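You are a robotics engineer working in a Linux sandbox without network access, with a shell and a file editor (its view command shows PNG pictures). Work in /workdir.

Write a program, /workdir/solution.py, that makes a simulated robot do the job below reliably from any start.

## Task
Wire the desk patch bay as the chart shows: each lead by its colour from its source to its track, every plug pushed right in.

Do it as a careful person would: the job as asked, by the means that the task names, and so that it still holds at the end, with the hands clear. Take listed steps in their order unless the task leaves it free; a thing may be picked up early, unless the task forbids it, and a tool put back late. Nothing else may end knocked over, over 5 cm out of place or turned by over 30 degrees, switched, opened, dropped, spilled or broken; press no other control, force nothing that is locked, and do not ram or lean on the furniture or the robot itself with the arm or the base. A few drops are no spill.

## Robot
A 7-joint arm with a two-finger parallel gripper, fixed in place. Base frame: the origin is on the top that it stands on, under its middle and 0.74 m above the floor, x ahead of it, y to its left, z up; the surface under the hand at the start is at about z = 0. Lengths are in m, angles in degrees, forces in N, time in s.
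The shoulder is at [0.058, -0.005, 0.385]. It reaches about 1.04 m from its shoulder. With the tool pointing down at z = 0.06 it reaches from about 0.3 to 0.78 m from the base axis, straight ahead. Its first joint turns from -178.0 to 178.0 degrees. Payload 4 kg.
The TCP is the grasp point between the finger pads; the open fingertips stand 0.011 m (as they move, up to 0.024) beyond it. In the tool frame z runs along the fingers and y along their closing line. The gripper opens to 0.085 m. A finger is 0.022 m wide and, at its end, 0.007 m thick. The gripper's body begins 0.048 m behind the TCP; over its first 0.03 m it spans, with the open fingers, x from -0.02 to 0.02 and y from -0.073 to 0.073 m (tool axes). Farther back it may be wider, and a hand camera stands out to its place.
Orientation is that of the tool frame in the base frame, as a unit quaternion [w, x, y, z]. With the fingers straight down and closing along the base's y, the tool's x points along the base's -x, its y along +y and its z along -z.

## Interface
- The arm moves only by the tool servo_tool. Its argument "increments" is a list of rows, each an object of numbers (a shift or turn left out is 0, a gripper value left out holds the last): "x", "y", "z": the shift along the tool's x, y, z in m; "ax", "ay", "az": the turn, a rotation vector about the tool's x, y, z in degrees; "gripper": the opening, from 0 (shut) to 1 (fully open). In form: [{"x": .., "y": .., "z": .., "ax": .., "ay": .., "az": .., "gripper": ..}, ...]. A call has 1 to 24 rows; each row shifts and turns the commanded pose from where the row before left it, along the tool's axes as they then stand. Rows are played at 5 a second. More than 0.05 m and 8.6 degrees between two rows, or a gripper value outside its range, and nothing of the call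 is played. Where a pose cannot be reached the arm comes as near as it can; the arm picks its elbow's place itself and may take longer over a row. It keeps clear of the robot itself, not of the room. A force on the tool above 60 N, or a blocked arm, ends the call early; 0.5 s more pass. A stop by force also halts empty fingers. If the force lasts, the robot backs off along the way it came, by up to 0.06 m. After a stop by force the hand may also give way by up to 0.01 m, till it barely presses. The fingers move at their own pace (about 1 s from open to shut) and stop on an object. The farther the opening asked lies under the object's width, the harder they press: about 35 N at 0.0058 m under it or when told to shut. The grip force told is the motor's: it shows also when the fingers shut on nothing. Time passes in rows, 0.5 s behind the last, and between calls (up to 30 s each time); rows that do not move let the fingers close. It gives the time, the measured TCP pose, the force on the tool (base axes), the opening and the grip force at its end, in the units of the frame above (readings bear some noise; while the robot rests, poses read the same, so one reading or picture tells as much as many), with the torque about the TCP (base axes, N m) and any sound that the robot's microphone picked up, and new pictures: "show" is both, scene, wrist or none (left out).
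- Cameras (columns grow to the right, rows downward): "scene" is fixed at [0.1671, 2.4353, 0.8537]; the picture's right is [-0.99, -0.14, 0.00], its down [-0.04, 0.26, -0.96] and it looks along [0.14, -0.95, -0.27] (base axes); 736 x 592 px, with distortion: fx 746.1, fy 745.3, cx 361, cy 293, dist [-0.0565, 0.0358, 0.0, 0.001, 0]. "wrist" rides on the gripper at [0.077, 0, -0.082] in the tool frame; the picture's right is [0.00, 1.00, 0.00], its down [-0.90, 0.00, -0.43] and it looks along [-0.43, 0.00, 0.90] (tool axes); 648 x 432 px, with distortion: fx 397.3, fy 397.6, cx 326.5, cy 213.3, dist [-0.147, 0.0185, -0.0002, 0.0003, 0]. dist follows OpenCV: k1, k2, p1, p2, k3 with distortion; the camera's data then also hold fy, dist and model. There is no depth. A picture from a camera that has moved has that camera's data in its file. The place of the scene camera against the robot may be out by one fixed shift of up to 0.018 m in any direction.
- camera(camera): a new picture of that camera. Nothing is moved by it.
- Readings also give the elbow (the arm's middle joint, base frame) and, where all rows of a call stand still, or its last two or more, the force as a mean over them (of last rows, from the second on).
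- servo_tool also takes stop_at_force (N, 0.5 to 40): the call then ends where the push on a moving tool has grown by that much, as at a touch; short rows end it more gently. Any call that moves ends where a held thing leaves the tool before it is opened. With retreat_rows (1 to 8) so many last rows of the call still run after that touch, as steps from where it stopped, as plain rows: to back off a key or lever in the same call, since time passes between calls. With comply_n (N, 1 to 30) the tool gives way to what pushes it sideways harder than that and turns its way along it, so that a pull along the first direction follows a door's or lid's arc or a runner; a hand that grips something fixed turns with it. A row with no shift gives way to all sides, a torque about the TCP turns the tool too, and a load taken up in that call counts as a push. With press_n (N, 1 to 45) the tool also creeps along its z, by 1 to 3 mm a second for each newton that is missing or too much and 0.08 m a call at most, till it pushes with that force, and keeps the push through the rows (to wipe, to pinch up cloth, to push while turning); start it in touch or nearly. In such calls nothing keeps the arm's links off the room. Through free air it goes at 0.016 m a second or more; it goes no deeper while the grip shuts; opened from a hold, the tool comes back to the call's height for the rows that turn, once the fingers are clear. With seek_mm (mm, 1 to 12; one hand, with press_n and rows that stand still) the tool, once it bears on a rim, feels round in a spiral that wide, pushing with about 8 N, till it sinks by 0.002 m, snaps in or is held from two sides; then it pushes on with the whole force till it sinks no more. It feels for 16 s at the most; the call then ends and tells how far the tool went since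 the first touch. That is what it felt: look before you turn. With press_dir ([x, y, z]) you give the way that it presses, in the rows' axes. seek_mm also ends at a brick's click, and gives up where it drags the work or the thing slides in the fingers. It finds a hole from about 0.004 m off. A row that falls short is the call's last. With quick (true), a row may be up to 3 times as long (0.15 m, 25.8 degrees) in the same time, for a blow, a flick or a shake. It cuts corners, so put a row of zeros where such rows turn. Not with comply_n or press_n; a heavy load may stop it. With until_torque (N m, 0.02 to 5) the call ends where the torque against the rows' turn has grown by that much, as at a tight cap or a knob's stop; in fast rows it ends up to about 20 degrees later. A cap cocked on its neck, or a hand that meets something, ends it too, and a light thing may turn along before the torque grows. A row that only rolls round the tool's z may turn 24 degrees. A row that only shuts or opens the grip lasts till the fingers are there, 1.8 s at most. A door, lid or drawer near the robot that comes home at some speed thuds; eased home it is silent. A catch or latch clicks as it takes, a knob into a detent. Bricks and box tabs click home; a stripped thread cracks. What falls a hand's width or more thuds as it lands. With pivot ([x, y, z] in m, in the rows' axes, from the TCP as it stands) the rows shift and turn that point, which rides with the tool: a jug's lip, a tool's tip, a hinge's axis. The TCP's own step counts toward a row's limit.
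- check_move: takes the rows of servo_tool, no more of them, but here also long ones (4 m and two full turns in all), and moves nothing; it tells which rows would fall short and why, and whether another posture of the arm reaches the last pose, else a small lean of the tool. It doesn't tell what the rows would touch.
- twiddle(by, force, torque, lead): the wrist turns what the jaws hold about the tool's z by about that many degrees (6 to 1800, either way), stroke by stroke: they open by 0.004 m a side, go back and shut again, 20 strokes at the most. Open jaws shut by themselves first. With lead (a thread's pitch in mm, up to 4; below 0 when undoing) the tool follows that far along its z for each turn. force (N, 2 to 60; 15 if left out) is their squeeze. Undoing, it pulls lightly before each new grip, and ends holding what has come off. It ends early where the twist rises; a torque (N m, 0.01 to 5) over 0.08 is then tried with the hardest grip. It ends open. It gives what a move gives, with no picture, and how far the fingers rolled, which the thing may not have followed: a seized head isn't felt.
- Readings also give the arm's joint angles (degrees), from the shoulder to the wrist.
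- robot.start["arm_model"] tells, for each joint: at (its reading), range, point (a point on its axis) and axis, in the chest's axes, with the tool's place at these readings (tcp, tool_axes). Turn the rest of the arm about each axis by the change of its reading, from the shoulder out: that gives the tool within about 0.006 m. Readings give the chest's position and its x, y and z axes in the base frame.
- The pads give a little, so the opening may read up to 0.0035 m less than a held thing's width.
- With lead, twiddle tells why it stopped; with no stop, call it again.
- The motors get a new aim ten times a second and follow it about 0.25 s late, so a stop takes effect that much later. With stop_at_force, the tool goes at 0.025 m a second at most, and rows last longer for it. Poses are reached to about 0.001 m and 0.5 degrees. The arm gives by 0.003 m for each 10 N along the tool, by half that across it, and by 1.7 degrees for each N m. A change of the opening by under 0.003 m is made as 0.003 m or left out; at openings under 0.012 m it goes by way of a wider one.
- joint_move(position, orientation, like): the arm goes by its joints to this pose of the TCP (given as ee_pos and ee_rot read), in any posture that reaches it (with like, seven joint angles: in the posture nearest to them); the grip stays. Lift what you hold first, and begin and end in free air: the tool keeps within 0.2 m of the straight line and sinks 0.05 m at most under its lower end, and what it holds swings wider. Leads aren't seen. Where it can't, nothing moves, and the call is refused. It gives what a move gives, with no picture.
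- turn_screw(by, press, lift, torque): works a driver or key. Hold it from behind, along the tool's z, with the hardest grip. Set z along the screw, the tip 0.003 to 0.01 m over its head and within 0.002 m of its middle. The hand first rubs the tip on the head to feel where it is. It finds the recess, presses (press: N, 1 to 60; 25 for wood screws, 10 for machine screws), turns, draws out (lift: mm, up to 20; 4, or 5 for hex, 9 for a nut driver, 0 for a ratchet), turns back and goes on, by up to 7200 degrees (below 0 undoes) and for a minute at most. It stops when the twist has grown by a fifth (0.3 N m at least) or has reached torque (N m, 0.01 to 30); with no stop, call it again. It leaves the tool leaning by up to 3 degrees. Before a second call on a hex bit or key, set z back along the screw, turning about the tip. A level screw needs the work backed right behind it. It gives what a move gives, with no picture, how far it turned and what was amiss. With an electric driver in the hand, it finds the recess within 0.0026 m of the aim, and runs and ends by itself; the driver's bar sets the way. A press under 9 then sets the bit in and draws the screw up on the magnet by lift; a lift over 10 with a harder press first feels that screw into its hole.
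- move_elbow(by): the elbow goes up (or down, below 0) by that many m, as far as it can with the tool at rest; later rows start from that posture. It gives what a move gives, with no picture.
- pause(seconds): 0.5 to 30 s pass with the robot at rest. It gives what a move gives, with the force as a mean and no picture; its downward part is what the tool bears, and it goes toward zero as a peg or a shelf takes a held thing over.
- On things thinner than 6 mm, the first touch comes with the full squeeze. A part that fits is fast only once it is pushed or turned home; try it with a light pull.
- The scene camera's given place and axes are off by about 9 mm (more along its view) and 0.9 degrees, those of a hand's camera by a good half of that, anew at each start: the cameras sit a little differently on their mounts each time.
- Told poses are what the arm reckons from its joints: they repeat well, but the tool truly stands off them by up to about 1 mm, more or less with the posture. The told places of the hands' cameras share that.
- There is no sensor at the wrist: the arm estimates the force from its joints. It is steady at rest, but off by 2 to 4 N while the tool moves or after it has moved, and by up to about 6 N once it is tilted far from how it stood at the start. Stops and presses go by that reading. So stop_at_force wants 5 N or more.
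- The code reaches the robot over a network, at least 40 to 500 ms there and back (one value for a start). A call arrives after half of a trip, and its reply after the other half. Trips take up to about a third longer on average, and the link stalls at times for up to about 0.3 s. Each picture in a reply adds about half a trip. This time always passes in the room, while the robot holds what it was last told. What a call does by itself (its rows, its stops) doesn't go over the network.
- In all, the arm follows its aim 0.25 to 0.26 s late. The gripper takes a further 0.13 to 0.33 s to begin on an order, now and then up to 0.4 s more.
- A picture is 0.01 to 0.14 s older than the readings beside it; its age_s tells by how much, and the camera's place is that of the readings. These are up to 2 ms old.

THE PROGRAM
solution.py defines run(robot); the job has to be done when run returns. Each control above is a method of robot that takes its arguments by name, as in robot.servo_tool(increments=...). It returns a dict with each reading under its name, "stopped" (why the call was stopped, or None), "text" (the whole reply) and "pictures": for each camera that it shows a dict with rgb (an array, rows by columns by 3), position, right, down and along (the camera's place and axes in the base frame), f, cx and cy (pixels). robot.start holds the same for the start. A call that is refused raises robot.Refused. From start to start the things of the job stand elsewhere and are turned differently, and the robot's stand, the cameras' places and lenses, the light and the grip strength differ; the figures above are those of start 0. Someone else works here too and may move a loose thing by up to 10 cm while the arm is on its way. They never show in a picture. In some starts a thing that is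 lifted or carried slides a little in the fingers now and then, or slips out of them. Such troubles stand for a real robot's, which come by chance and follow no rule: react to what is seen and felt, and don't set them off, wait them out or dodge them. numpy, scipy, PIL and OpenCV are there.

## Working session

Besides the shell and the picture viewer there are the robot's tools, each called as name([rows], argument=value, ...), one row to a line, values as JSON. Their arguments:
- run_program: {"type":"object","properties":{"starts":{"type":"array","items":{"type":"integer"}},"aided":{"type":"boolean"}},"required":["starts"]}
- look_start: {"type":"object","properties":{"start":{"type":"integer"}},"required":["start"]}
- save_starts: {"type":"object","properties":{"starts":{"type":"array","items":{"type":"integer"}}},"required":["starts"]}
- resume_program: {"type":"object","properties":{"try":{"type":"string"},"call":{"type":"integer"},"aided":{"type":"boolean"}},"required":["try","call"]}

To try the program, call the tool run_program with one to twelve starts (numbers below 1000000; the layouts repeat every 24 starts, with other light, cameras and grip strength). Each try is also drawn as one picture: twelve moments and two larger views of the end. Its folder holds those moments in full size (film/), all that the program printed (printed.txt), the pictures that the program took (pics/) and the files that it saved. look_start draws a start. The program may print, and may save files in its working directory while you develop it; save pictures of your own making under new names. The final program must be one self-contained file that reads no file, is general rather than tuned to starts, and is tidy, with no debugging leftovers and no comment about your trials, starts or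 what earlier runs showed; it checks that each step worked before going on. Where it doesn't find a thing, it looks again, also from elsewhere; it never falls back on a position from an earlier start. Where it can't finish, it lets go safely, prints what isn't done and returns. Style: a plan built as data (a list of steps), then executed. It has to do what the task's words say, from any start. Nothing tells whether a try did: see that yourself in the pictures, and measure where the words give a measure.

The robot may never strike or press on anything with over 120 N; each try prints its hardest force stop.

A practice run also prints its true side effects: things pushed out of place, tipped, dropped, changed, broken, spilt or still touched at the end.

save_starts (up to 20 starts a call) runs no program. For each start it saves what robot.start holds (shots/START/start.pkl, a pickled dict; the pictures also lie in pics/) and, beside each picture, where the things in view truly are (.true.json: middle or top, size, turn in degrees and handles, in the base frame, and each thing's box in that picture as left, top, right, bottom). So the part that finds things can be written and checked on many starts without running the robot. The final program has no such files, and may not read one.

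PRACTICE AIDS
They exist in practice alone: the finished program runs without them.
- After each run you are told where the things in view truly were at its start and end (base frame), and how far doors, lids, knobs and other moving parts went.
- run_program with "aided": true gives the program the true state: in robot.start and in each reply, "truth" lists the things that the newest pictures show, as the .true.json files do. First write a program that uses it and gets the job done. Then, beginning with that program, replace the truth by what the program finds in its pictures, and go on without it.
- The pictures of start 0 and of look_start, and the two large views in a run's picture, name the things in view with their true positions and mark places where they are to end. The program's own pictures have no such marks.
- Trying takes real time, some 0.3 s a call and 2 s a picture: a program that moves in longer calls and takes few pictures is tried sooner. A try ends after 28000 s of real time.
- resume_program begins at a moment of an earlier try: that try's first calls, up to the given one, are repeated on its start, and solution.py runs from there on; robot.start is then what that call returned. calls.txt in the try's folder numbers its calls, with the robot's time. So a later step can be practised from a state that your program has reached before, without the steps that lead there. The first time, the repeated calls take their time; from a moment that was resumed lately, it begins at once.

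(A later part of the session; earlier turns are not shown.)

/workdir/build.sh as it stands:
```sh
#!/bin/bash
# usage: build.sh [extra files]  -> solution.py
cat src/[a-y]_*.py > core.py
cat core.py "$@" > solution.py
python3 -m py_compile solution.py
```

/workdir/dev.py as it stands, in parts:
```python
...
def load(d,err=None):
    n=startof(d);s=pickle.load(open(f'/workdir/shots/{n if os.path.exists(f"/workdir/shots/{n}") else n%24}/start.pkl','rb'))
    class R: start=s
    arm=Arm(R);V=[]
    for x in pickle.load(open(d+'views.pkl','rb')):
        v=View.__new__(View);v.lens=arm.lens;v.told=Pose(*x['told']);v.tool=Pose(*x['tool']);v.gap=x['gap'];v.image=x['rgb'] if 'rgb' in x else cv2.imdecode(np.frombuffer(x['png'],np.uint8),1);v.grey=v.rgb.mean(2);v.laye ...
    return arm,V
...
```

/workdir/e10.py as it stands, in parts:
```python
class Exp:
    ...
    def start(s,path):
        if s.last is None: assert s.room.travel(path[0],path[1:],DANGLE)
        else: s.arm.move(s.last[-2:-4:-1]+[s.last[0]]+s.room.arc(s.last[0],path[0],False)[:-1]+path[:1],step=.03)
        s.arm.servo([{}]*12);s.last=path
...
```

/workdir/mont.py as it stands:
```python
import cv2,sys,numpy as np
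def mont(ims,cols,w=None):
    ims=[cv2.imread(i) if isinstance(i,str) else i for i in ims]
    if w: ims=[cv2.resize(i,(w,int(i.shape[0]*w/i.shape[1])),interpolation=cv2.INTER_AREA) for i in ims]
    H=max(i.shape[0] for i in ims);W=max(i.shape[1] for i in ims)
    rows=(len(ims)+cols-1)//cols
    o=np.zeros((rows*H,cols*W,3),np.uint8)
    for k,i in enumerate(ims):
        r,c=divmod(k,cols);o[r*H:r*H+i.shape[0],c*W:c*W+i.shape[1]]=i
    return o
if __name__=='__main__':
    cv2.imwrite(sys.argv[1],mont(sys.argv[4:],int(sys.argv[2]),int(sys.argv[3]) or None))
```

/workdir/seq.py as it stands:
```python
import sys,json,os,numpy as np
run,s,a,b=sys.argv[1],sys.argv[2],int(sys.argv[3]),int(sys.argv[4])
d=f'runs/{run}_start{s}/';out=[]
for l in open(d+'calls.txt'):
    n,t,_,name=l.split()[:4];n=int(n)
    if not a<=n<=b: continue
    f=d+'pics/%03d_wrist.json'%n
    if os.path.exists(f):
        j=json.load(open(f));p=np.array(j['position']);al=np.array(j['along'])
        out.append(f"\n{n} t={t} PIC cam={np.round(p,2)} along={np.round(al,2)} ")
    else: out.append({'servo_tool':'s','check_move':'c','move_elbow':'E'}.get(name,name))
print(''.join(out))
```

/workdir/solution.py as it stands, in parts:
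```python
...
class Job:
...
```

```bash
cd /workdir && cat src/h_plan.py
```

```text
# ---------------------------------------------------------------- grips and carries

OPEN = 0.028
RELEASE = 0.024
HOVER = 0.012
# By the row of a lead's first socket: the sense in which its cable has to curl so that its arch
# keeps off the sockets that are still to be filled.
CURL = {TRACK: 1, SOURCE: -1}
# By that sense: how far out and how askew the other plug comes to lie, and in which directions.
REST = {1: (0.235, -18.0), -1: (0.215, 25.0)}
REST_WAYS = {1: (245, 235, 255, 265, 275, 225), -1: (278, 268, 288, 258)}
# Directions beyond the robot's end, for a bay with too little room in front.
SPARE_WAYS = (345, 0, 15, 30, 45, 60)
# How it may lie off that: round the first plug, and turned by its springy cable.
REST_SPREAD = ((-10, 15), (0, 0), (0, 25), (10, 15))
LEAN = 45.0
PLUG_ANGLES = (30, 35, 40, 45, 50, 55, 60)
# Steep grips, and by how much less they bite, so that the plug can swivel at the pads' corner.
STEEP = ((60, 0.0), (68, 0.0014), (75, 0.0027))
# Ways to carry a tethered plug: with the hand tilted or upright, and with the wrist first bent
# over the other way or not. That frees it where it would else run into the end of its range.
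STYLES = ((False, False), (False, True), (True, False), (True, True))


def plug_bite(height):
    """How far the pads reach past a plug's axis: to the ground if that is near."""
    return max(height - 0.0006, 0.0057) if height < 0.014 else 0.008


class Grip:
    """A tool pose that pinches a plug or a piece of cable, and what it costs."""

    def __init__(self, plug, side, angle, bite, flip=False, reach=0.0):
        """The hand comes from `side`, at `angle` to the plug, and reaches `bite` past its axis.

        A piece of cable is given as a plug too, with how far along the cable it is as `reach`.
        """
        sin, cos = np.sin(np.radians(angle)), np.cos(np.radians(angle))
        R = axes(plug.way * cos - side * sin, plug.way * sin + side * cos)
        corner = np.array([-PAD_HALF * np.sign(cos), 0.0, PAD_END])
        p = plug.at(-0.005 * np.sign(cos)) - side * bite - R @ corner
        self.pose = Pose(p, R * [-1, -1, 1] if flip else R)
        self.plug, self.side, self.angle, self.bite, self.flip = plug, side, angle, bite, flip
        self.held = plug.moved(self.pose.inverse())
        self.reach, self.radius = reach, CABLE_RADIUS if reach else PLUG_RADIUS
        self.cost, self.skew, self.to_plugs = 0.0, 0, None

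    @property
    def before(self):
        return self.pose + (self.side * 0.04 - self.pose.R[:, 2] * 0.03)

    @property
    def lifted(self):
        return self.pose + UP * 0.06

    @property
    def drop_height(self):
        """How high the held thing's middle is let go, with all of it just over the table."""
        return max(self.radius, self.bite) + 0.003 + TIP * abs(self.plug.way[2])

    def fitted(self, plug):
        """The same grip for a corrected plug."""
        plug = plug.skewed(self.skew)
        side = UP if plug.middle[2] < 0.014 else self.side
        side = unit(side - plug.way * (side @ plug.way))
        bite = self.bite + plug_bite(plug.middle[2]) - plug_bite(self.plug.middle[2])
        grip = Grip(plug, side, self.angle, bite, self.flip)
        grip.skew = self.skew
        return grip


def held_at(angle):
    """A plug in the tool's frame, as a grip at this angle takes it off the table."""
    return Grip(Plug(UP, heading(0.0)), UP, angle, plug_bite(PLUG_RADIUS)).held


def upright(held, facing, tip, lean=0.0, toward=None):
    """The tool's pose that holds a plug straight down, the fingers leaning toward `facing`.

    With lean, the plug's boot is tipped that way or `toward`, so that the cable hangs on that side.
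    """
    R = (turn(np.cross(UP, facing if toward is None else toward), lean) @ axes(-UP, -facing)
         @ axes(held.way, np.array([1.0, 0.0, -1.0])).T)
    return Pose(tip - R @ held.at(TIP), R)


def wrapping(facing, way):
    """The cost of a cable that leaves the hand this way: behind the fingers it winds round them."""
    return (np.maximum(between(facing, way) - 60, 0) / 30) ** 2


class Planner:
    """Chooses grips and paths.

    Its directions are in degrees round the bay: 0 is the end where the robot stands, 90 the back.
    """

    CELL = 0.005

    def __init__(self, room, sight):
        self.room, self.sight = room, sight
        self.joints, self.bay = room.arm.joints, sight.bay
        self.side = np.sign(self.bay.into(self.joints.shoulder)[0])
        self.known, self.shunned, self.tried_rests, self.tried_entries = {}, [], [], []
        self.taken = None

    def way(self, degrees):
        return (heading(degrees) * [self.side, 1, 1]) @ self.bay.R.T

    def spot(self, x, y):
        """The place on the table that is x toward the robot's end and y toward the back."""
        return flat(self.bay.p) + np.multiply.outer(x, self.way(0.0)) + np.multiply.outer(y, self.way(90.0))

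    def mouth(self, socket):
        return self.bay.out(SOCKETS[socket])

    def nearness(self, socket):
        return self.side * socket[1], socket[0] == TRACK

    def curl(self, strand):
        """The sense in which a plug's cable curls, or 0 if it hardly does."""
        bearings = bearing(np.array([piece.way for piece in strand[6:] if piece.score > 0.5]).reshape(-1, 3))
        turned = self.side * wrap(np.diff(bearings)).sum()
        return int(-np.sign(turned)) * (abs(turned) > 60)

    def map_table(self, views, but):
        ticks = np.arange(-0.75, 0.75, self.CELL)
        self.taken = ~self.sight.bare(views, level_grid(self.bay, ticks, ticks, 0.002 - BAY_HEIGHT), but)

    def clutter(self, points):
        """Whether anything but bare table is under these points."""
        cells = np.clip(np.rint((self.bay.into(points) + 0.75) / self.CELL), 0, len(self.taken) - 1)
        return self.taken[cells[..., 1].astype(int), cells[..., 0].astype(int)] | (
            PLATE.distance(flat(points) + UP * 0.08) < 0.03)

    def strip(self, start, way, length, width):
        """The share of a strip of the table that is not bare."""
        return self.clutter(level_grid(Pose(start, axes(UP, way)), np.arange(0.0, length, 0.007),
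                                       np.arange(-width / 2, width / 2, 0.007))).mean()

    def crowding(self, p, R, gap, margin, but=None):
        """By pose: a cost for what is near the hand, and 100 or more for what is in its way."""
        room = self.room
        fingers, body = room.clearance(p, R, gap)
        pegs = room.distances(p, R, gap, [v for k, v in room.pegs.items() if k != but]).min(1) - PLUG_RADIUS
        return (100.0 * ((fingers < margin) | (body < min(10 * margin, 0.008)) | (pegs < min(10 * margin, 0.003)))
                + ramp(body, 0.03, 0.008) + ramp(pegs, 0.012, 0.003) + room.brush(p, R, gap))

    def priced(self, grips, gap, views):
        """The grips that can be taken, the cheapest first."""
        if not grips:
            return []
        p, R = stacked([grip.pose for grip in grips])
        before = stacked([grip.before for grip in grips])[0]
        cost = np.maximum(self.joints.strain(p, R), self.joints.strain(before, R)) + [g.cost for g in grips]
        keep = np.argsort(cost)[:min(np.sum(cost < 100), 400)]
        if not len(keep):
            return []
        grips, p, R, before, cost = [grips[k] for k in keep], p[keep], R[keep], before[keep], cost[keep]
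        cost += self.crowding(p, R, gap, 0.0003) + self.crowding(before, R, gap, 0.003) / 2
        tips = np.array([[(x, side * (gap / 2 + y), PAD_END) for x in (-PAD_HALF, 0.0, PAD_HALF)
                          for y in np.arange(-0.004, 0.0081, 0.002)] for side in (-1, 1)])
        tips = tips @ R.transpose(0, 2, 1)[:, None] + p[:, None, None]
        cost += 100.0 * (tips[..., 2].min((1, 2)) < -0.0015)
        if views:
            low = tips[..., 2] < 0.012
            bare = np.any([self.sight.bare([view], flat(tips) + UP * 0.002) for view in views], 0)
            cost += 8 * ramp(np.max(np.sum(low & ~bare, 2) / (low.sum(2) + 0.1), 1), 0.0, 0.25)
        tethers = self.room.distances(p, R, gap, self.room.tethers.values())
        cost += np.sqrt(ramp(tethers, 0.004, -0.006).sum(1) + 1) - 1
        for failed in self.shunned:
            near = np.linalg.norm([grip.plug.middle - failed.plug.middle for grip in grips], axis=1) < 0.012
            cost += near * (2.5 + 2.0 * (R[:, :, 2] @ failed.pose.R[:, 2] > 0.9))
        for grip, value in zip(grips, cost):
            grip.cost = value
        return sorted((grip for grip in grips if grip.cost < 50), key=lambda grip: grip.cost)

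    def around(self, plug, angles, flips, reach=0.0, less=0.0):
        """Yields grips from above on a plug, or on a piece of cable so far along it."""
        height = plug.middle[2] - self.sight.ground(plug.middle)
        bite = min(height + 0.001, 0.012) if reach else plug_bite(height) - less
        rolls = (0,) if height < 0.014 else range(-180, 180, 20)
        skews = np.arange(-2, 3) * (18 if reach else 13) if height < 0.014 else (0,)
        for roll, skew, angle, flip in itertools.product(rolls, skews, angles, flips):
            part = plug.skewed(skew)
            grip = Grip(part, turn(part.way, roll) @ axes(part.way, UP + 1e-3)[:, 0], angle, bite, flip, reach)
            grip.skew, grip.cost = skew, (skew / (36 if reach else 18)) ** 2 + 0.7 * flip * (angle > 90)
            if grip.pose.R[2, 2] < -0.3:
                yield grip

    def plug_grips(self, plug, views):
        """Grips by which a plug can be put into a socket, the cheapest first."""
        grips = list(self.around(plug, PLUG_ANGLES, (False,)))
        for grip in grips:
            grip.cost += abs(grip.angle - 40) / 30 + max(grip.angle - 50, 0) / 3
        return self.priced(grips, OPEN, views)

    def any_grips(self, plugs, strands, views, tethered=False):
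        """Grips that are good enough to move a lead: on a plug from any side, or on the cable.

        The cable is best taken near a loose plug, or at its middle if both plugs are loose.
        """
        angles, flips = range(30, 151, 15), (False, True)
        on_plugs = [grip for plug in plugs for grip in self.around(plug, angles, flips)]
        on_cable, count = [], 15 if tethered else 17
        for plug, strand in zip(plugs, strands):
            for piece, reach in zip(strand[2:count:2], ALONG_CABLE[2::2]):
                near = tethered or reach < 0.1
                off = abs(reach - 0.05) + 0.04 * (not tethered) if near else abs(reach - 0.18)
                for grip in self.around(piece, angles, flips, reach) if piece.score > 1.5 else ():
                    grip.cost += 1.5 + abs(grip.angle - 90) / 35 + 15 * off
                    grip.to_plugs = flat(np.mean([end.middle for end in ([plug] if near else plugs)], 0) - piece.middle)
                    on_cable.append(grip)
        grips = self.priced(on_plugs, OPEN, views) + self.priced(on_cable, OPEN, views)
        return sorted(grips, key=lambda grip: grip.cost)

    def entries(self, socket, held, margin=0.001):
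        """By direction that the fingers face: the cost of holding a plug over a socket."""
        facings = np.arange(0, 360, 5)
        p, R = stacked([upright(held, facing, self.mouth(socket)) for facing in self.way(facings)])
        cost = np.maximum(self.joints.strain(p - UP * SHAFT, R), self.joints.strain(p + UP * 0.06, R))
        cost += self.crowding(p - UP * SHAFT, R, RELEASE, margin, socket)
        cost += np.mean([self.crowding(p + UP * rise, R, RELEASE, margin, socket) for rise in (0.0, 0.04)], 0)
        sight_lines = np.linspace(self.mouth(socket) + UP * 0.01, p + R @ self.room.arm.lens.mount.p, 20)
        pegs = [peg for other, peg in self.room.pegs.items() if other != socket]
        for weight, things in ((1.2, self.room.cords.values()), (1.8, pegs)):
            cost += weight * ramp(nearest(sight_lines, things).min(0), 0.016, 0.008)
        for facing in (facing for tried, facing in self.tried_entries if tried == socket):
            cost += 2.5 * ramp(between(self.way(facings), facing), 35, 10)
        return dict(zip(facings.tolist(), cost))

    def refaced(self, socket, held, facing):
        """The direction near facing that suits a plug as it truly lies between the pads, or None."""
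        cost, degrees = min((cost + (between(self.way(degrees), facing) / 10) ** 2, degrees)
                            for degrees, cost in self.entries(socket, held, 0.0001).items())
        return self.way(degrees) if cost < 45 else None

    def recalled(self, work, *details):
        """The result of some work, kept until the room changes."""
        if (work, details) not in self.known:
            self.known[work, details] = work(*details)
        return self.known[work, details]

    def usual_entries(self, socket, angle):
        return self.entries(socket, held_at(angle))

    def carry_cost(self, held, path):
        """The cost of what is near the hand and its plug on a path, and of the arm's strain."""
        p, R = stacked(along_path(path, 0.03, 15))
        plug = held.at(np.linspace(0.0, TIP, 4)) @ R.transpose(0, 2, 1) + p[:, None]
        near = nearest(plug, self.room.cords.values()).min(1)
        return (self.crowding(p, R, 2 * PLUG_RADIUS, 0.003).max() + self.joints.strain(p, R).max()
                + ramp(near, 0.02, 0.005).sum() / 2)

    # ---- a lead's first plug

    def rest(self, socket, curl, degrees, reach=0.0):
        """A lead's second plug as it waits on the table, in this direction from the first.

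        With reach, it is the piece of its cable that is so far along.
        """
        out, skew = REST[curl]
        rise = 0.45 * max(reach - 0.03, 0.0)
        return Plug(flat(self.mouth(socket)) + self.way(degrees) * (out - 0.65 * reach) + UP * (PLUG_RADIUS + rise),
                    self.way(degrees + skew * (1 - 4 * reach)) - UP * min(10 * rise, 0.3))

    def patch(self, socket, curl, degrees):
        """Points on the table that should be bare for a plug to wait there."""
        rest = self.rest(socket, curl, degrees)
        return level_grid(Pose(flat(rest.middle), axes(UP, rest.way)), np.arange(-0.05, 0.07, 0.004),
                          np.arange(-0.044, 0.045, 0.004), CABLE_RADIUS)

    def second_cost(self, ends, curl, degrees, sprung):
        rest = self.rest(ends[0], curl, degrees)
        plans = self.to_second(Plug(rest.middle, turn(UP, -self.side * curl * sprung) @ rest.way), (), ends, 1)
        return min([plan[0] for plan in plans] + [35.0])

    def rest_cost(self, ends, curl, degrees):
        """The cost of going on from a rest, where the plug may lie a little off."""
        return np.mean([self.recalled(self.second_cost, ends, curl, degrees + off, sprung)
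                        for off, sprung in REST_SPREAD])

    def rest_costs(self, ends):
        """The costs by (curl, direction) of a lead's rests. The last lead may curl either way."""
        usual, last = CURL[ends[0][0]], len(self.room.pegs) >= 10
        costs = {(curl, degrees): ((degrees - REST_WAYS[curl][0]) / 25) ** 2 + 2.0 * (curl != usual)
                 + self.rest_cost(ends, curl, degrees)
                 for curl in (usual, -usual)[:1 + last] for degrees in REST_WAYS[curl]}
        if min(costs.values()) > 25:
            costs.update({(1, degrees): 8 + self.rest_cost(ends, 1, degrees) for degrees in SPARE_WAYS})
        return costs

    def curls(self, ends):
        """The senses in which a lead may curl, the better one first."""
        rests = self.rest_costs(ends)
        good = [rest for rest in sorted(rests, key=rests.get) if rests[rest] < min(rests.values()) + 6]
        return list(dict.fromkeys(curl for curl, _ in good))

    def first_choices(self, ends, curl, entries):
        """(cost, direction of the rest, direction that the fingers face) for a lead's first plug."""
        rests, ahead = self.rest_costs(ends), 17.5 - 7.5 * curl
        least = min(rests.values())
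        return [min(((there - least) / 2 + cost + (wrap(facing + ahead - degrees) / 35) ** 2, degrees, facing)
                    for facing, cost in entries.items()) for (sense, degrees), there in rests.items() if sense == curl]

    def laying(self, held, socket, curl, degrees, facing):
        """(cost, path) that draw the dangling plug along the table to its rest, and end over the socket."""
        mouth = self.mouth(socket)
        degrees += 4.0 + 18.0 * curl
        for start, rise in itertools.product((0, 1, 2), (0.0, 0.035)):
            first = degrees + curl * (90 + 10 * curl - 25 * start)
            toward = degrees + curl * (135 + 10 * curl - 8 * start)
            out = self.way(degrees) * (0.3 - 0.01 * curl) - self.way(toward - 73 * curl) * 0.083
            # Each stop: the shares of the way in and of the hand's turn, the height and the lean.
            stops = ((-0.25, 0.0, 0.32, LEAN), (-0.25, 0.0, 0.27, LEAN), (0.0, 0.0, 0.09, LEAN),
                     (0.45, 0.4, 0.075 + rise, 40), (0.9, 1.0, 0.06 + rise, 24))
            path = [upright(held, self.way(first + (facing - first) * turned), flat(mouth) + out * (1 - part) + UP * z,
                            lean, self.way(toward + (facing - toward) * turned)) for part, turned, z, lean in stops]
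            yield (0.4 * start + 20 * rise,
                   self.room.eased(path[:3]) + path[3:] + [upright(held, self.way(facing), mouth + UP * HOVER)])

    def to_first(self, ends, curl, angle, held=None, count=1):
        """So many (cost, rest, facing, path) for a lead's first plug, the cheapest first."""
        socket, plans = ends[0], []
        entries = self.entries(socket, held) if held else self.recalled(self.usual_entries, socket, angle)
        held = held or held_at(angle)
        for cost, degrees, facing in self.first_choices(ends, curl, entries):
            cost += 30 * self.clutter(self.patch(socket, curl, degrees)).mean()
            for extra, path in self.laying(held, socket, curl, degrees, facing):
                plans.append((cost + extra + self.carry_cost(held, path[:-1]), self.rest(socket, curl, degrees),
                              self.way(facing), path))
        plans.sort(key=lambda plan: plan[0])
        feasible = (plan for plan in plans if plan[0] < 50 and self.joints.manage(plan[3]))
        return list(itertools.islice(feasible, count))

    # ---- a lead's second plug

    def descent(self, held, mouth, facing, top, aside, lean):
        """From the carrying height down beside a socket, and in from the side as the plug comes upright."""
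        beside = mouth - facing * aside
        return [*self.room.eased([upright(held, facing, flat(beside) + UP * top, lean),
                                  upright(held, facing, flat(beside) + UP * min(top - 0.02, 0.12), lean / 3)]),
                upright(held, facing, beside + UP * (HOVER + 0.008), aside * 200),
                upright(held, facing, mouth + UP * HOVER)]

    def orbits(self, start, goal, anchor, height, style, reach=0.0):
        """(cost, path) that take a tethered plug round its anchor toward goal; see STYLES.

        The cost is mostly that of the twist that this puts into the cable.
        """
        anchor, (tilted, bent_over) = flat(self.mouth(anchor)), style
        first, last = flat(start.p) - anchor, flat(goal.p) - anchor
        height = min(height, 0.32 - reach)
        widest = min(np.interp(height, (0.14, 0.26), (0.2, 0.12)), np.sqrt((0.28 - reach) ** 2 - (height - 0.09) ** 2))
        radii = (min(np.linalg.norm(first), widest), widest * 0.8, min(np.linalg.norm(last), widest))
        yaw = bearing(start.R[:, 1]) + 90
        turned = wrap(bearing(goal.R[:, 1]) + 90 - bearing(last) - yaw + bearing(first))
        swing, shares = wrap(bearing(last) - bearing(first)), np.arange(6) / 6
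        for swing in [swing] + [swing - 360 * np.sign(swing)] * bool(abs(swing) > 120):
            places = anchor + heading(bearing(first) + swing * shares) * np.interp(shares, (0, 0.4, 1), radii)[:, None]
            places[:, 2] = np.maximum(height - 0.04 * (shares == 0), start.p[2])
            lift, skip = [start + (UP * 0.04 - unit(first) * 0.01)], 0
            if bent_over:
                skip = 1 + np.sum(np.linalg.norm(flat(places[:2] - self.joints.shoulder), axis=1) < 0.36)
                lift += [Pose(places[skip - 1], start.R), *self.joints.bent_over(Pose(places[skip - 1], start.R))]
            path = []
            for t, place in zip(shares[skip:], places[skip:]):
                down = unit(lift[-1].R[:, 2] * (1 - t) + goal.R[:, 2] * t) if tilted else -UP
                path.append(Pose(place, turn(np.cross(down, UP), between(down, -UP))
                                 @ axes(-UP, heading(yaw + (swing + turned) * t))))
            yield ((turned - swing) / 120) ** 2 + 0.5 * tilted + 0.5 * bent_over, lift + self.room.eased(path)

    def crossings(self, grip, ends, facing):
        """Yields (cost, path) that take a tethered plug over the cables to its socket, the best first."""
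        for style in STYLES:
            options = []
            for top, aside in itertools.product((0.1, 0.135, 0.17, 0.205), (0.04, 0.01)):
                lean = max(grip.angle - 35, 10) if style[0] else LEAN
                descent = self.descent(grip.held, self.mouth(ends[1]), facing, top, aside, lean)
                for cost, path in self.orbits(grip.pose, descent[0], ends[0], top + 0.045, style):
                    cost += self.carry_cost(grip.held, path + descent[:3]) + 8 * top - 20 * aside
                    options.append((cost, path + descent))
            yield from (option for option in sorted(options, key=lambda option: option[0])[:2] if option[0] < 50)

    def to_second(self, plug, views, ends, count=5):
        """(cost, grip, facing, path) for a lead's second plug, the cheapest first."""
        first, second = ends
        home = self.mouth(first) - self.mouth(second)
        inward = self.way(90.0 if second[0] == TRACK else 270.0)
        pairs = []
        for grip in self.plug_grips(plug, views):
            entries = [(cost + wrapping(self.way(degrees), home) + between(self.way(degrees), inward) / 45, degrees)
                       for degrees, cost in self.recalled(self.usual_entries, second, grip.angle).items()]
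            grip.cost += wrapping(np.cross(UP, grip.pose.R[:, 1]), flat(plug.middle - self.mouth(first)))
            pairs += [(grip.cost + cost, grip, self.way(degrees))
                      for cost, degrees in sorted(entries)[:7:3] if cost < 30]
        plans = []
        for cost, grip, facing in sorted(pairs, key=lambda pair: pair[0])[:4 + 4 * count]:
            options = []
            for extra, path in self.crossings(grip, ends, facing):
                whole = [grip.before, grip.pose, *path]
                if self.joints.manage(whole):
                    easy = self.joints.manage(whole, COMFORT)
                    options.append((cost + extra + 6 * (not easy), grip, facing, path))
                    if easy:
                        break
            plans += sorted(options, key=lambda plan: plan[0])[:1]
            if len(plans) == count:
                break
        return sorted(plans, key=lambda plan: plan[0])

    def returns(self, start, grip, ends):
        """Paths that lay a tethered plug at a rest, the cheapest first."""
        anchor, options, rests = ends[0], [], self.rest_costs(ends)
        for (curl, degrees), there in rests.items():
            rest = self.rest(anchor, curl, degrees, grip.reach)
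            laid = Grip(rest, axes(rest.way, UP)[:, 0], grip.angle, 0.0, grip.flip).pose + UP * 0.002
            above = laid + (UP * 0.05 - flat(rest.way) * 0.02)
            there += 5 * sum(np.linalg.norm(laid.p - place) < 0.03 for place in self.tried_rests) - min(rests.values())
            for height, style in itertools.product((0.12, 0.17, 0.23), STYLES[:3]):
                for cost, path in self.orbits(start, laid, anchor, height, style, grip.reach):
                    path += [above, laid]
                    options.append((there + cost / 3 + self.carry_cost(grip.held, path) + 4 * height, path))
        return [path for cost, path in sorted(options, key=lambda option: option[0]) if cost < 70]

    def rolls(self, plug, views, ends):
        """Yields (grip, path, plan) for a second plug that can only be taken steeply.

        The path lays it at a rest, and its last four poses roll the hand down over it, so that it
        swivels between the pads. The plan is one of to_second from there.
        """
        grips = [grip for angle, less in STEEP for grip in self.around(plug, (angle,), (False,), less=less)]
        onward = {}
        for grip in self.priced(grips, OPEN, views)[:5]:
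            paths = self.returns(grip.pose, grip, ends)
            for path in paths[:4] + paths[4:22:3]:
                laid = grip.held.moved(path[-1])
                place = tuple(np.round(laid.middle[:2], 2))
                if place not in onward:
                    onward[place] = self.to_second(Plug(flat(laid.middle) + UP * PLUG_RADIUS, laid.way), (), ends)
                for plan in (plan for plan in onward[place] if plan[1].angle < 50):
                    slanted = plan[1]
                    roll = [Grip(slanted.plug, UP, angle, bite).pose for angle, bite in np.linspace(
                        (grip.angle, min(grip.bite, slanted.bite)), (slanted.angle, slanted.bite), 4)]
                    whole = [*path[:-1], roll[0] + UP * 0.01, *roll]
                    if self.joints.manage([grip.before, grip.pose, *whole, *plan[3]]):
                        yield grip, whole, plan
                        break

    # ---- a whole lead

    def lanes(self, grip, aside=None):
        """Paths that set a gripped lead down as it lay, where a plug is then easily taken.

        With aside, it has to be off that place, and off all the table in front where second plugs wait.
        """
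        ahead, span = (grip.to_plugs, np.linalg.norm(grip.to_plugs)) if grip.reach else (grip.plug.way, 0.0)
        ends = self.spot(*np.meshgrid(np.arange(-0.48, 0.49, 0.04), np.arange(-0.32, 0.17, 0.03))).reshape(-1, 3)
        ends = ends[~self.clutter(ends[:, None] + 0.05 * heading(np.arange(0.0, 360.0, 30.0))).any(1)]
        front = Box((-0.21, -0.33, -0.1), (0.16, -0.1, 0.1), Pose(self.spot(0, 0), self.bay.R * [self.side, 1, 1]))
        lanes = []
        for way in self.way(np.arange(0.0, 360.0, 15.0)):
            spin = turn(UP, bearing(way) - bearing(ahead))
            laid = Pose(spin @ (grip.pose.p - grip.plug.middle) + UP * grip.drop_height - way * span,
                        spin @ grip.pose.R)
            down = [laid + (way * max(span, 0.13) + UP * z) for z in (0.35, 0.3 - span / 2)] + [laid]
            later = [Grip(Plug(UP * PLUG_RADIUS, turn(UP, skew) @ way), UP, 40, 0.0057) for skew in (-20, 20)]
            poses = down + [grip.pose for grip in later] + [grip.before for grip in later]
            strain = np.max([self.joints.strain(ends + q.p, np.tile(q.R, (len(ends), 1, 1))) for q in poses], 0)
            for end, cost in zip(ends[strain < 4], strain[strain < 4]):
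                cost += 30 * self.strip(end + way * 0.07, -way, 0.27, 0.13) + between(way, self.way(210.0)) / 60
                cost += np.linalg.norm(end - self.spot(-0.1, -0.23)) / 0.2
                if aside is not None:
                    lead = end - np.outer((-0.05, 0.06, 0.17), way)
                    away = np.minimum(front.distance(lead), np.linalg.norm(lead - aside, axis=1) - 0.13)
                    cost += 60 * ramp(away, 0.04, -0.06).mean()
                lanes.append((cost, [pose + end for pose in poses]))
        lanes = [(cost + self.crowding(*stacked(poses), OPEN, 0.0003).max(), poses[:3])
                 for cost, poses in sorted(lanes, key=lambda lane: lane[0])[:150]]
        return [path for cost, path in sorted(lanes, key=lambda lane: lane[0]) if cost < 50]
```

```bash
cd /workdir && ./build.sh && awk 'length>120' solution.py | wc -l && wc -l solution.py && grep -n "open(\|pickle\|truth\|print(" solution.py; rm -rf src_v13; cp -r src src_v13; cp solution.py final_v13.py; diff final_v12.py final_v13.py | grep -c '^[<>]'; timeout 100 python3 -c "
import solution,pickle
class R: start=pickle.load(open('shots/11/start.pkl','rb'))
j=solution.Job(R);print('ok',j.arm.angles)"
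```

```text
0
2435 solution.py
2424:                print(f"Setback: {step.title}: {error}")
2435:        print(f"Not done: {title}{reason}")
85
ok [-20.1  21.  -45.5  95.9  15.9  69.7 150.9]
```

run_program(starts=[59,67,68,69,70,71], aided=false)

```text
start 59: the program ran to its end; ended at 6430 s after 3362 calls; force stops 0; side effects: none; picture: runs/058_start59/film.png
truly, at the start (base frame, m): red patch lead middle [0.34, 0.501, 0.003]; red plug middle [0.225, 0.528, 0.006], turned -92.0 degrees; red plug middle [0.223, 0.483, 0.006], turned -92.0 degrees; yellow patch lead middle [0.463, -0.102, 0.003]; yellow plug middle [0.359, -0.046, 0.006], turned -108.0 degrees; yellow plug middle [0.346, -0.089, 0.006], turned -108.0 degrees; green patch lead middle [0.424, 0.626, 0.003]; green plug middle [0.31, 0.657, 0.006], turned -94.0 degrees; green plug middle [0.307, 0.613, 0.006], turned -94.0 degrees; blue patch lead middle [0.396, -0.279, 0.003]; blue plug middle [0.291, -0.226, 0.006], turned -106.0 degrees; blue plug middle [0.278, -0.269, 0.006], turned -106.0 degrees; white patch lead middle [0.301, -0.122, 0.003]; white plug middle [0.185, -0.096, 0.006], turned -89.0 degrees; white plug middle [0.186, -0.141, 0.006], turned -89.0 degrees; orange patch lead middle [0.225, 0.353, 0.003]
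truly, at the end (base frame, m): red patch lead middle [0.333, 0.256, 0.155]; red plug middle [0.278, 0.204, 0.052], turned 38.0 degrees; red plug middle [0.342, 0.3, 0.052], turned 124.0 degrees; yellow patch lead middle [0.347, 0.284, 0.14]; yellow plug middle [0.278, 0.3, 0.052], turned -177.0 degrees; yellow plug middle [0.342, 0.252, 0.052], turned 53.0 degrees; green patch lead middle [0.33, 0.167, 0.134]; green plug middle [0.342, 0.204, 0.052], turned -85.0 degrees; green plug middle [0.278, 0.108, 0.052], turned -110.0 degrees; blue patch lead middle [0.318, 0.217, 0.138]; blue plug middle [0.278, 0.252, 0.052], turned -14.0 degrees; blue plug middle [0.342, 0.156, 0.052], turned 88.0 degrees; white patch lead middle [0.152, 0.59, 0.019]; white plug middle [0.191, 0.628, 0.007], turned 27.0 degrees; white plug middle [0.069, 0.53, 0.007], turned -88.0 degrees; orange patch lead middle [0.342, 0.096, 0.135]
Setback: put in the first blue plug: there is no way to the blue lead's first socket
Setback: put in the first blue plug: the plug can't be made out between the fingers
Setback: put in the first green plug: there is no way to the green lead's first socket
Setback: put in the second green plug: the fingers came down on something
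Setback: put in the first orange plug: a move was stopped: stopped in row 5: the arm was blocked (forearm on something outside); the commanded pose is now the measured one
Setback: put in the first white plug: there is no way to the white lead's first socket
Setback: put in the first white plug: there is no way to the white lead's first socket
Setback: put in the first white plug: there is no way to the white lead's first socket
Setback: put in the first white plug: there is no way to the white lead's first socket
Setback: put in the first white plug: there is no way to the white lead's first socket
Setback: put in the first white plug: the fingers shut to 0.0 mm
Setback: put in the first white plug: there is no way to the white lead's first socket
Setback: put in the first white plug: the fingers shut to 0.0 mm
Setback: put in the first white plug: there is no way to the white lead's first socket
Setback: put in the first white plug: there is no way to the white lead's first socket
Setback: put in the first white plug: a move was stopped: stopped in row 22: the held thing left the tool; the commanded pose is now the measured one
Setback: put in the first white plug: there is no way to the white lead's first socket
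Not done: put in the first white plug: there is no way to the white lead's first socket
Not done: put in the second white plug

start 67: the program ran to its end; ended at 3822 s after 1863 calls; force stops 1, the hardest at 62 N; side effects: none; picture: runs/058_start67/film.png
truly, at the start (base frame, m): red patch lead middle [0.247, 0.71, 0.003]; red plug middle [0.129, 0.721, 0.006], turned -84.0 degrees; red plug middle [0.133, 0.677, 0.006], turned -84.0 degrees; yellow patch lead middle [0.232, 0.342, 0.027]; yellow plug middle [0.165, 0.28, 0.007], turned -60.0 degrees; yellow plug middle [0.188, 0.241, 0.007], turned -60.0 degrees; green patch lead middle [0.348, 0.801, 0.003]; green plug middle [0.23, 0.806, 0.006], turned -81.0 degrees; green plug middle [0.237, 0.761, 0.006], turned -81.0 degrees; blue patch lead middle [0.433, -0.011, 0.003]; blue plug middle [0.316, -0.021, 0.006], turned -74.0 degrees; blue plug middle [0.328, -0.065, 0.006], turned -74.0 degrees; white patch lead middle [0.274, 0.177, 0.003]; white plug middle [0.154, 0.181, 0.006], turned -72.0 degrees; white plug middle [0.168, 0.138, 0.006], turned -72.0 degrees; orange patch lead middle [0.242, 0.588, 0.003]
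truly, at the end (base frame, m): red patch lead middle [0.258, 0.478, 0.111]; red plug middle [0.278, 0.404, 0.052], turned 40.0 degrees; red plug middle [0.342, 0.5, 0.052], turned 127.0 degrees; yellow patch lead middle [0.296, 0.424, 0.087]; yellow plug middle [0.278, 0.5, 0.052], turned 97.0 degrees; yellow plug middle [0.342, 0.452, 0.052], turned 80.0 degrees; green patch lead middle [0.361, 0.315, 0.1]; green plug middle [0.278, 0.308, 0.052], turned 30.0 degrees; green plug middle [0.342, 0.404, 0.052], turned 130.0 degrees; blue patch lead middle [0.311, 0.361, 0.114]; blue plug middle [0.342, 0.356, 0.052], turned -150.0 degrees; blue plug middle [0.278, 0.452, 0.052], turned -41.0 degrees; white patch lead middle [0.337, 0.29, 0.109]; white plug middle [0.278, 0.26, 0.052], turned 10.0 degrees; white plug middle [0.342, 0.308, 0.052], turned -166.0 degrees; orange patch lead middle [0.325, 0.313, 0.093]
Setback: put in the first orange plug: a move was stopped: stopped in row 2: the force on the tool passed its limit at 62 N (the readings are from after the stop); the commanded pose is now the measured one
Setback: put in the second orange plug: the fingers came down on something
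Setback: put in the second white plug: the fingers came down on something
Setback: put in the second white plug: the second white plug can't be gripped

start 68: the program ran to its end; ended at 2844 s after 1417 calls; force stops 0; side effects: none; picture: runs/058_start68/film.png
truly, at the start (base frame, m): red patch lead middle [0.293, 0.178, 0.003]; red plug middle [0.207, 0.097, 0.006], turned -36.0 degrees; red plug middle [0.243, 0.071, 0.006], turned -36.0 degrees; yellow patch lead middle [0.574, -0.257, 0.005]; yellow plug middle [0.46, -0.291, 0.006], turned -42.0 degrees; yellow plug middle [0.494, -0.321, 0.006], turned -42.0 degrees; green patch lead middle [0.309, 0.371, 0.003]; green plug middle [0.218, 0.296, 0.006], turned -39.0 degrees; green plug middle [0.252, 0.268, 0.006], turned -39.0 degrees; blue patch lead middle [0.631, -0.316, 0.003]; blue plug middle [0.559, -0.409, 0.006], turned -27.0 degrees; blue plug middle [0.599, -0.429, 0.006], turned -27.0 degrees; white patch lead middle [0.744, -0.281, 0.003]; white plug middle [0.661, -0.364, 0.006], turned -33.0 degrees; white plug middle [0.698, -0.389, 0.006], turned -34.0 degrees; orange patch lead middle [0.405, 0.081, 0.004]
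truly, at the end (base frame, m): red patch lead middle [0.454, -0.062, 0.088]; red plug middle [0.454, 0.029, 0.052], turned 148.0 degrees; red plug middle [0.477, -0.084, 0.052], turned -53.0 degrees; yellow patch lead middle [0.429, -0.058, 0.128]; yellow plug middle [0.488, -0.004, 0.052], turned 90.0 degrees; yellow plug middle [0.409, -0.016, 0.052], turned -155.0 degrees; green patch lead middle [0.561, -0.115, 0.114]; green plug middle [0.522, -0.038, 0.052], turned 126.0 degrees; green plug middle [0.544, -0.152, 0.052], turned 0.0 degrees; blue patch lead middle [0.488, -0.108, 0.093]; blue plug middle [0.556, -0.072, 0.052], turned 99.0 degrees; blue plug middle [0.443, -0.049, 0.052], turned 168.0 degrees; white patch lead middle [0.594, -0.154, 0.165]; white plug middle [0.59, -0.106, 0.052], turned 153.0 degrees; white plug middle [0.578, -0.185, 0.052], turned -1.0 degrees; orange patch lead middle [0.582, -0.1, 0.127]
Setback: put in the first white plug: the fingers shut to 0.0 mm
Setback: put in the first orange plug: the fingers shut to 0.0 mm
Setback: put in the first green plug: there is no way to the green lead's first socket
Setback: put in the second blue plug: the fingers came down on something

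start 69: the program ran to its end; ended at 2894 s after 1542 calls; force stops 4, the hardest at 85 N; side effects: none; picture: runs/058_start69/film.png
truly, at the start (base frame, m): red patch lead middle [0.142, 0.238, 0.003]; red plug middle [0.167, 0.123, 0.006], turned 24.0 degrees; red plug middle [0.209, 0.141, 0.006], turned 23.0 degrees; yellow patch lead middle [0.724, 0.277, 0.005]; yellow plug middle [0.708, 0.161, 0.006], turned 4.0 degrees; yellow plug middle [0.753, 0.164, 0.006], turned 4.0 degrees; green patch lead middle [0.044, 0.445, 0.003]; green plug middle [0.033, 0.328, 0.006], turned 6.0 degrees; green plug middle [0.077, 0.332, 0.006], turned 6.0 degrees; blue patch lead middle [0.938, 0.243, 0.003]; blue plug middle [0.88, 0.14, 0.006], turned -19.0 degrees; blue plug middle [0.922, 0.126, 0.006], turned -19.0 degrees; white patch lead middle [0.8, 0.395, 0.003]; white plug middle [0.791, 0.277, 0.006], turned 7.0 degrees; white plug middle [0.836, 0.283, 0.006], turned 7.0 degrees; orange patch lead middle [0.365, 0.219, 0.003]
truly, at the end (base frame, m): red patch lead middle [0.464, 0.296, 0.095]; red plug middle [0.4, 0.342, 0.052], turned -165.0 degrees; red plug middle [0.496, 0.278, 0.052], turned 47.0 degrees; yellow patch lead middle [0.455, 0.27, 0.139]; yellow plug middle [0.448, 0.342, 0.052], turned 146.0 degrees; yellow plug middle [0.4, 0.278, 0.052], turned -116.0 degrees; green patch lead middle [0.559, 0.351, 0.095]; green plug middle [0.496, 0.342, 0.052], turned -150.0 degrees; green plug middle [0.592, 0.278, 0.052], turned 18.0 degrees; blue patch lead middle [0.516, 0.27, 0.143]; blue plug middle [0.544, 0.342, 0.052], turned 130.0 degrees; blue plug middle [0.448, 0.278, 0.052], turned -135.0 degrees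; white patch lead middle [0.622, 0.355, 0.08]; white plug middle [0.592, 0.342, 0.052], turned -146.0 degrees; white plug middle [0.64, 0.278, 0.052], turned 42.0 degrees; orange patch lead middle [0.576, 0.267, 0.064]
Setback: put in the second orange plug: the fingers shut to 0.0 mm
Setback: put in the second orange plug: a move was stopped: stopped in row 4: the force on the tool passed its limit at 85 N (the readings are from after the stop); the commanded pose is now the measured one
Setback: put in the second blue plug: there is no way to the blue lead's second socket

start 70: the program ran to its end; ended at 2543 s after 1338 calls; force stops 0; side effects: none; picture: runs/058_start70/film.png
truly, at the start (base frame, m): red patch lead middle [0.813, -0.122, 0.003]; red plug middle [0.793, -0.004, 0.006], turned -153.0 degrees; red plug middle [0.753, -0.024, 0.006], turned -153.0 degrees; yellow patch lead middle [0.238, -0.211, 0.003]; yellow plug middle [0.295, -0.108, 0.006], turned 162.0 degrees; yellow plug middle [0.253, -0.094, 0.006], turned 162.0 degrees; green patch lead middle [0.87, -0.304, 0.003]; green plug middle [0.897, -0.19, 0.006], turned 178.0 degrees; green plug middle [0.852, -0.188, 0.006], turned 178.0 degrees; blue patch lead middle [0.133, -0.129, 0.003]; blue plug middle [0.198, -0.03, 0.006], turned 158.0 degrees; blue plug middle [0.156, -0.013, 0.006], turned 158.0 degrees; white patch lead middle [0.178, -0.316, 0.003]; white plug middle [0.181, -0.198, 0.006], turned -170.0 degrees; white plug middle [0.134, -0.206, 0.008], turned -169.0 degrees; orange patch lead middle [0.674, -0.166, 0.003]
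truly, at the end (base frame, m): red patch lead middle [0.551, -0.21, 0.16]; red plug middle [0.504, -0.178, 0.052], turned -37.0 degrees; red plug middle [0.6, -0.242, 0.052], turned 159.0 degrees; yellow patch lead middle [0.602, -0.217, 0.158]; yellow plug middle [0.6, -0.178, 0.052], turned 178.0 degrees; yellow plug middle [0.552, -0.242, 0.052], turned -29.0 degrees; green patch lead middle [0.476, -0.182, 0.135]; green plug middle [0.408, -0.178, 0.052], turned -40.0 degrees; green plug middle [0.504, -0.242, 0.052], turned 29.0 degrees; blue patch lead middle [0.521, -0.202, 0.092]; blue plug middle [0.552, -0.178, 0.052], turned 140.0 degrees; blue plug middle [0.456, -0.242, 0.052], turned -4.0 degrees; white patch lead middle [0.417, -0.175, 0.14]; white plug middle [0.36, -0.178, 0.052], turned -69.0 degrees; white plug middle [0.408, -0.242, 0.052], turned 42.0 degrees; orange patch lead middle [0.441, -0.213, 0.141]
Setback: put in the second yellow plug: the fingers came down on something
Setback: put in the second yellow plug: the fingers came down on something
Setback: put in the second yellow plug: the fingers shut to 19.2 mm

start 71: the program ran to its end; ended at 5021 s after 2367 calls; force stops 1, the hardest at 67 N; side effects: none; picture: runs/058_start71/film.png
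truly, at the start (base frame, m): red patch lead middle [0.737, 0.329, 0.003]; red plug middle [0.711, 0.445, 0.006], turned -156.0 degrees; red plug middle [0.67, 0.427, 0.006], turned -156.0 degrees; yellow patch lead middle [0.415, -0.021, 0.003]; yellow plug middle [0.351, 0.081, 0.006], turned -125.0 degrees; yellow plug middle [0.325, 0.044, 0.006], turned -125.0 degrees; green patch lead middle [0.824, 0.388, 0.003]; green plug middle [0.811, 0.506, 0.006], turned -162.0 degrees; green plug middle [0.768, 0.492, 0.006], turned -162.0 degrees; blue patch lead middle [0.298, -0.208, 0.004]; white patch lead middle [0.24, -0.086, 0.003]; white plug middle [0.243, 0.032, 0.006], turned -170.0 degrees; orange patch lead middle [0.509, 0.184, 0.024]; orange plug middle [0.556, 0.285, 0.007], turned -168.0 degrees; orange plug middle [0.512, 0.274, 0.007], turned -165.0 degrees
truly, at the end (base frame, m): red patch lead middle [0.599, 0.2, 0.157]; red plug middle [0.553, 0.16, 0.052], turned 19.0 degrees; red plug middle [0.666, 0.183, 0.052], turned 70.0 degrees; yellow patch lead middle [0.662, 0.159, 0.089]; yellow plug middle [0.621, 0.228, 0.052], turned -177.0 degrees; yellow plug middle [0.632, 0.149, 0.052], turned 8.0 degrees; green patch lead middle [0.538, 0.02, 0.09]; green plug middle [0.572, -0.097, 0.008], turned 15.0 degrees; green plug middle [0.598, 0.115, 0.052], turned 82.0 degrees; blue patch lead middle [0.565, 0.159, 0.092]; blue plug middle [0.587, 0.194, 0.052], turned 126.0 degrees; blue plug middle [0.564, 0.081, 0.052], turned 34.0 degrees; white patch lead middle [0.456, 0.141, 0.083]; white plug middle [0.451, 0.058, 0.052], turned -24.0 degrees; white plug middle [0.548, 0.09, 0.053], turned 35.0 degrees; orange patch lead middle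 [0.525, 0.072, 0.116]
Setback: put in the first green plug: the arm fell short of its way
Setback: put in the second white plug: a move was stopped: stopped in row 2: the arm was blocked; the commanded pose is now the measured one
Setback: put in the second white plug: a move was stopped: stopped in row 6: the force on the tool passed its limit at 67 N (the readings are from after the stop); the commanded pose is now the measured one
Setback: put in the second white plug: no loose white plug was found
Setback: put in the second white plug: the white lead is not where it was
Setback: put in the second white plug: the white lead is not where it was
Setback: put in the second white plug: no loose white plug was found
Setback: put in the second white plug: the white lead is not where it was
Setback: put in the second white plug: the white lead is not where it was
Setback: put in the second white plug: the white lead is not where it was
Setback: put in the second white plug: the fingers shut to 1.3 mm
Setback: put in the second white plug: the white lead is not where it was
Setback: put in the second white plug: the white lead is not where it was
Setback: put in the second white plug: no loose white plug was found
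Setback: put in the second white plug: no loose white plug was found
Setback: put in the second white plug: the white lead is not where it was
Setback: put in the second white plug: no loose white plug was found
Setback: put in the second white plug: the white lead is not where it was
Setback: put in the second white plug: the white lead is not where it was
Not done: put in the second white plug: the white lead is not where it was
```

```bash
cd /workdir && cmp solution.py final_v13.py; for s in 59 67 68 69 70 71; do echo $s $(stat -c '%y' runs/058_start$s/calls.txt runs/058_start$s/film.png runs/058_start$s/pics/000_wrist.png | cut -c12-19) $(ls runs/058_start$s/pics/*_wrist.png | wc -l); done; cat pv.py; python3 seq.py 058 71 0 3000 | grep -c PIC
```

```text
59 00:00:00 00:00:00 00:00:00 625
67 00:00:00 00:00:00 00:00:00 312
68 00:00:00 00:00:00 00:00:00 276
69 00:00:00 00:00:00 00:00:00 254
70 00:00:00 00:00:00 00:00:00 255
71 00:00:00 00:00:00 00:00:00 492
# pv.py run start cols scale from to [every] : montage of a run's saved pictures by call number
import sys,glob,cv2,os,numpy as np
from mont import mont
run,s,cols,scale,a,b=sys.argv[1],sys.argv[2],int(sys.argv[3]),float(sys.argv[4]),int(sys.argv[5]),int(sys.argv[6]);ev=int(sys.argv[7]) if len(sys.argv)>7 else 1
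d=f'runs/{run}_start{s}/pics/';ns=sorted(int(os.path.basename(f).split('_')[0]) for f in glob.glob(d+'*_wrist.png'));ns=[n for n in ns if a<=n<=b][::ev];ims=[]
for n in ns:
    im=cv2.resize(cv2.imread(d+'%03d_wrist.png'%n),None,fx=scale,fy=scale,interpolation=cv2.INTER_AREA);cv2.putText(im,str(n),(3,14),0,.5,(0,255,255),1);ims.append(im)
print(len(ns));cv2.imwrite('v/a.png',mont(ims,cols))
471
```

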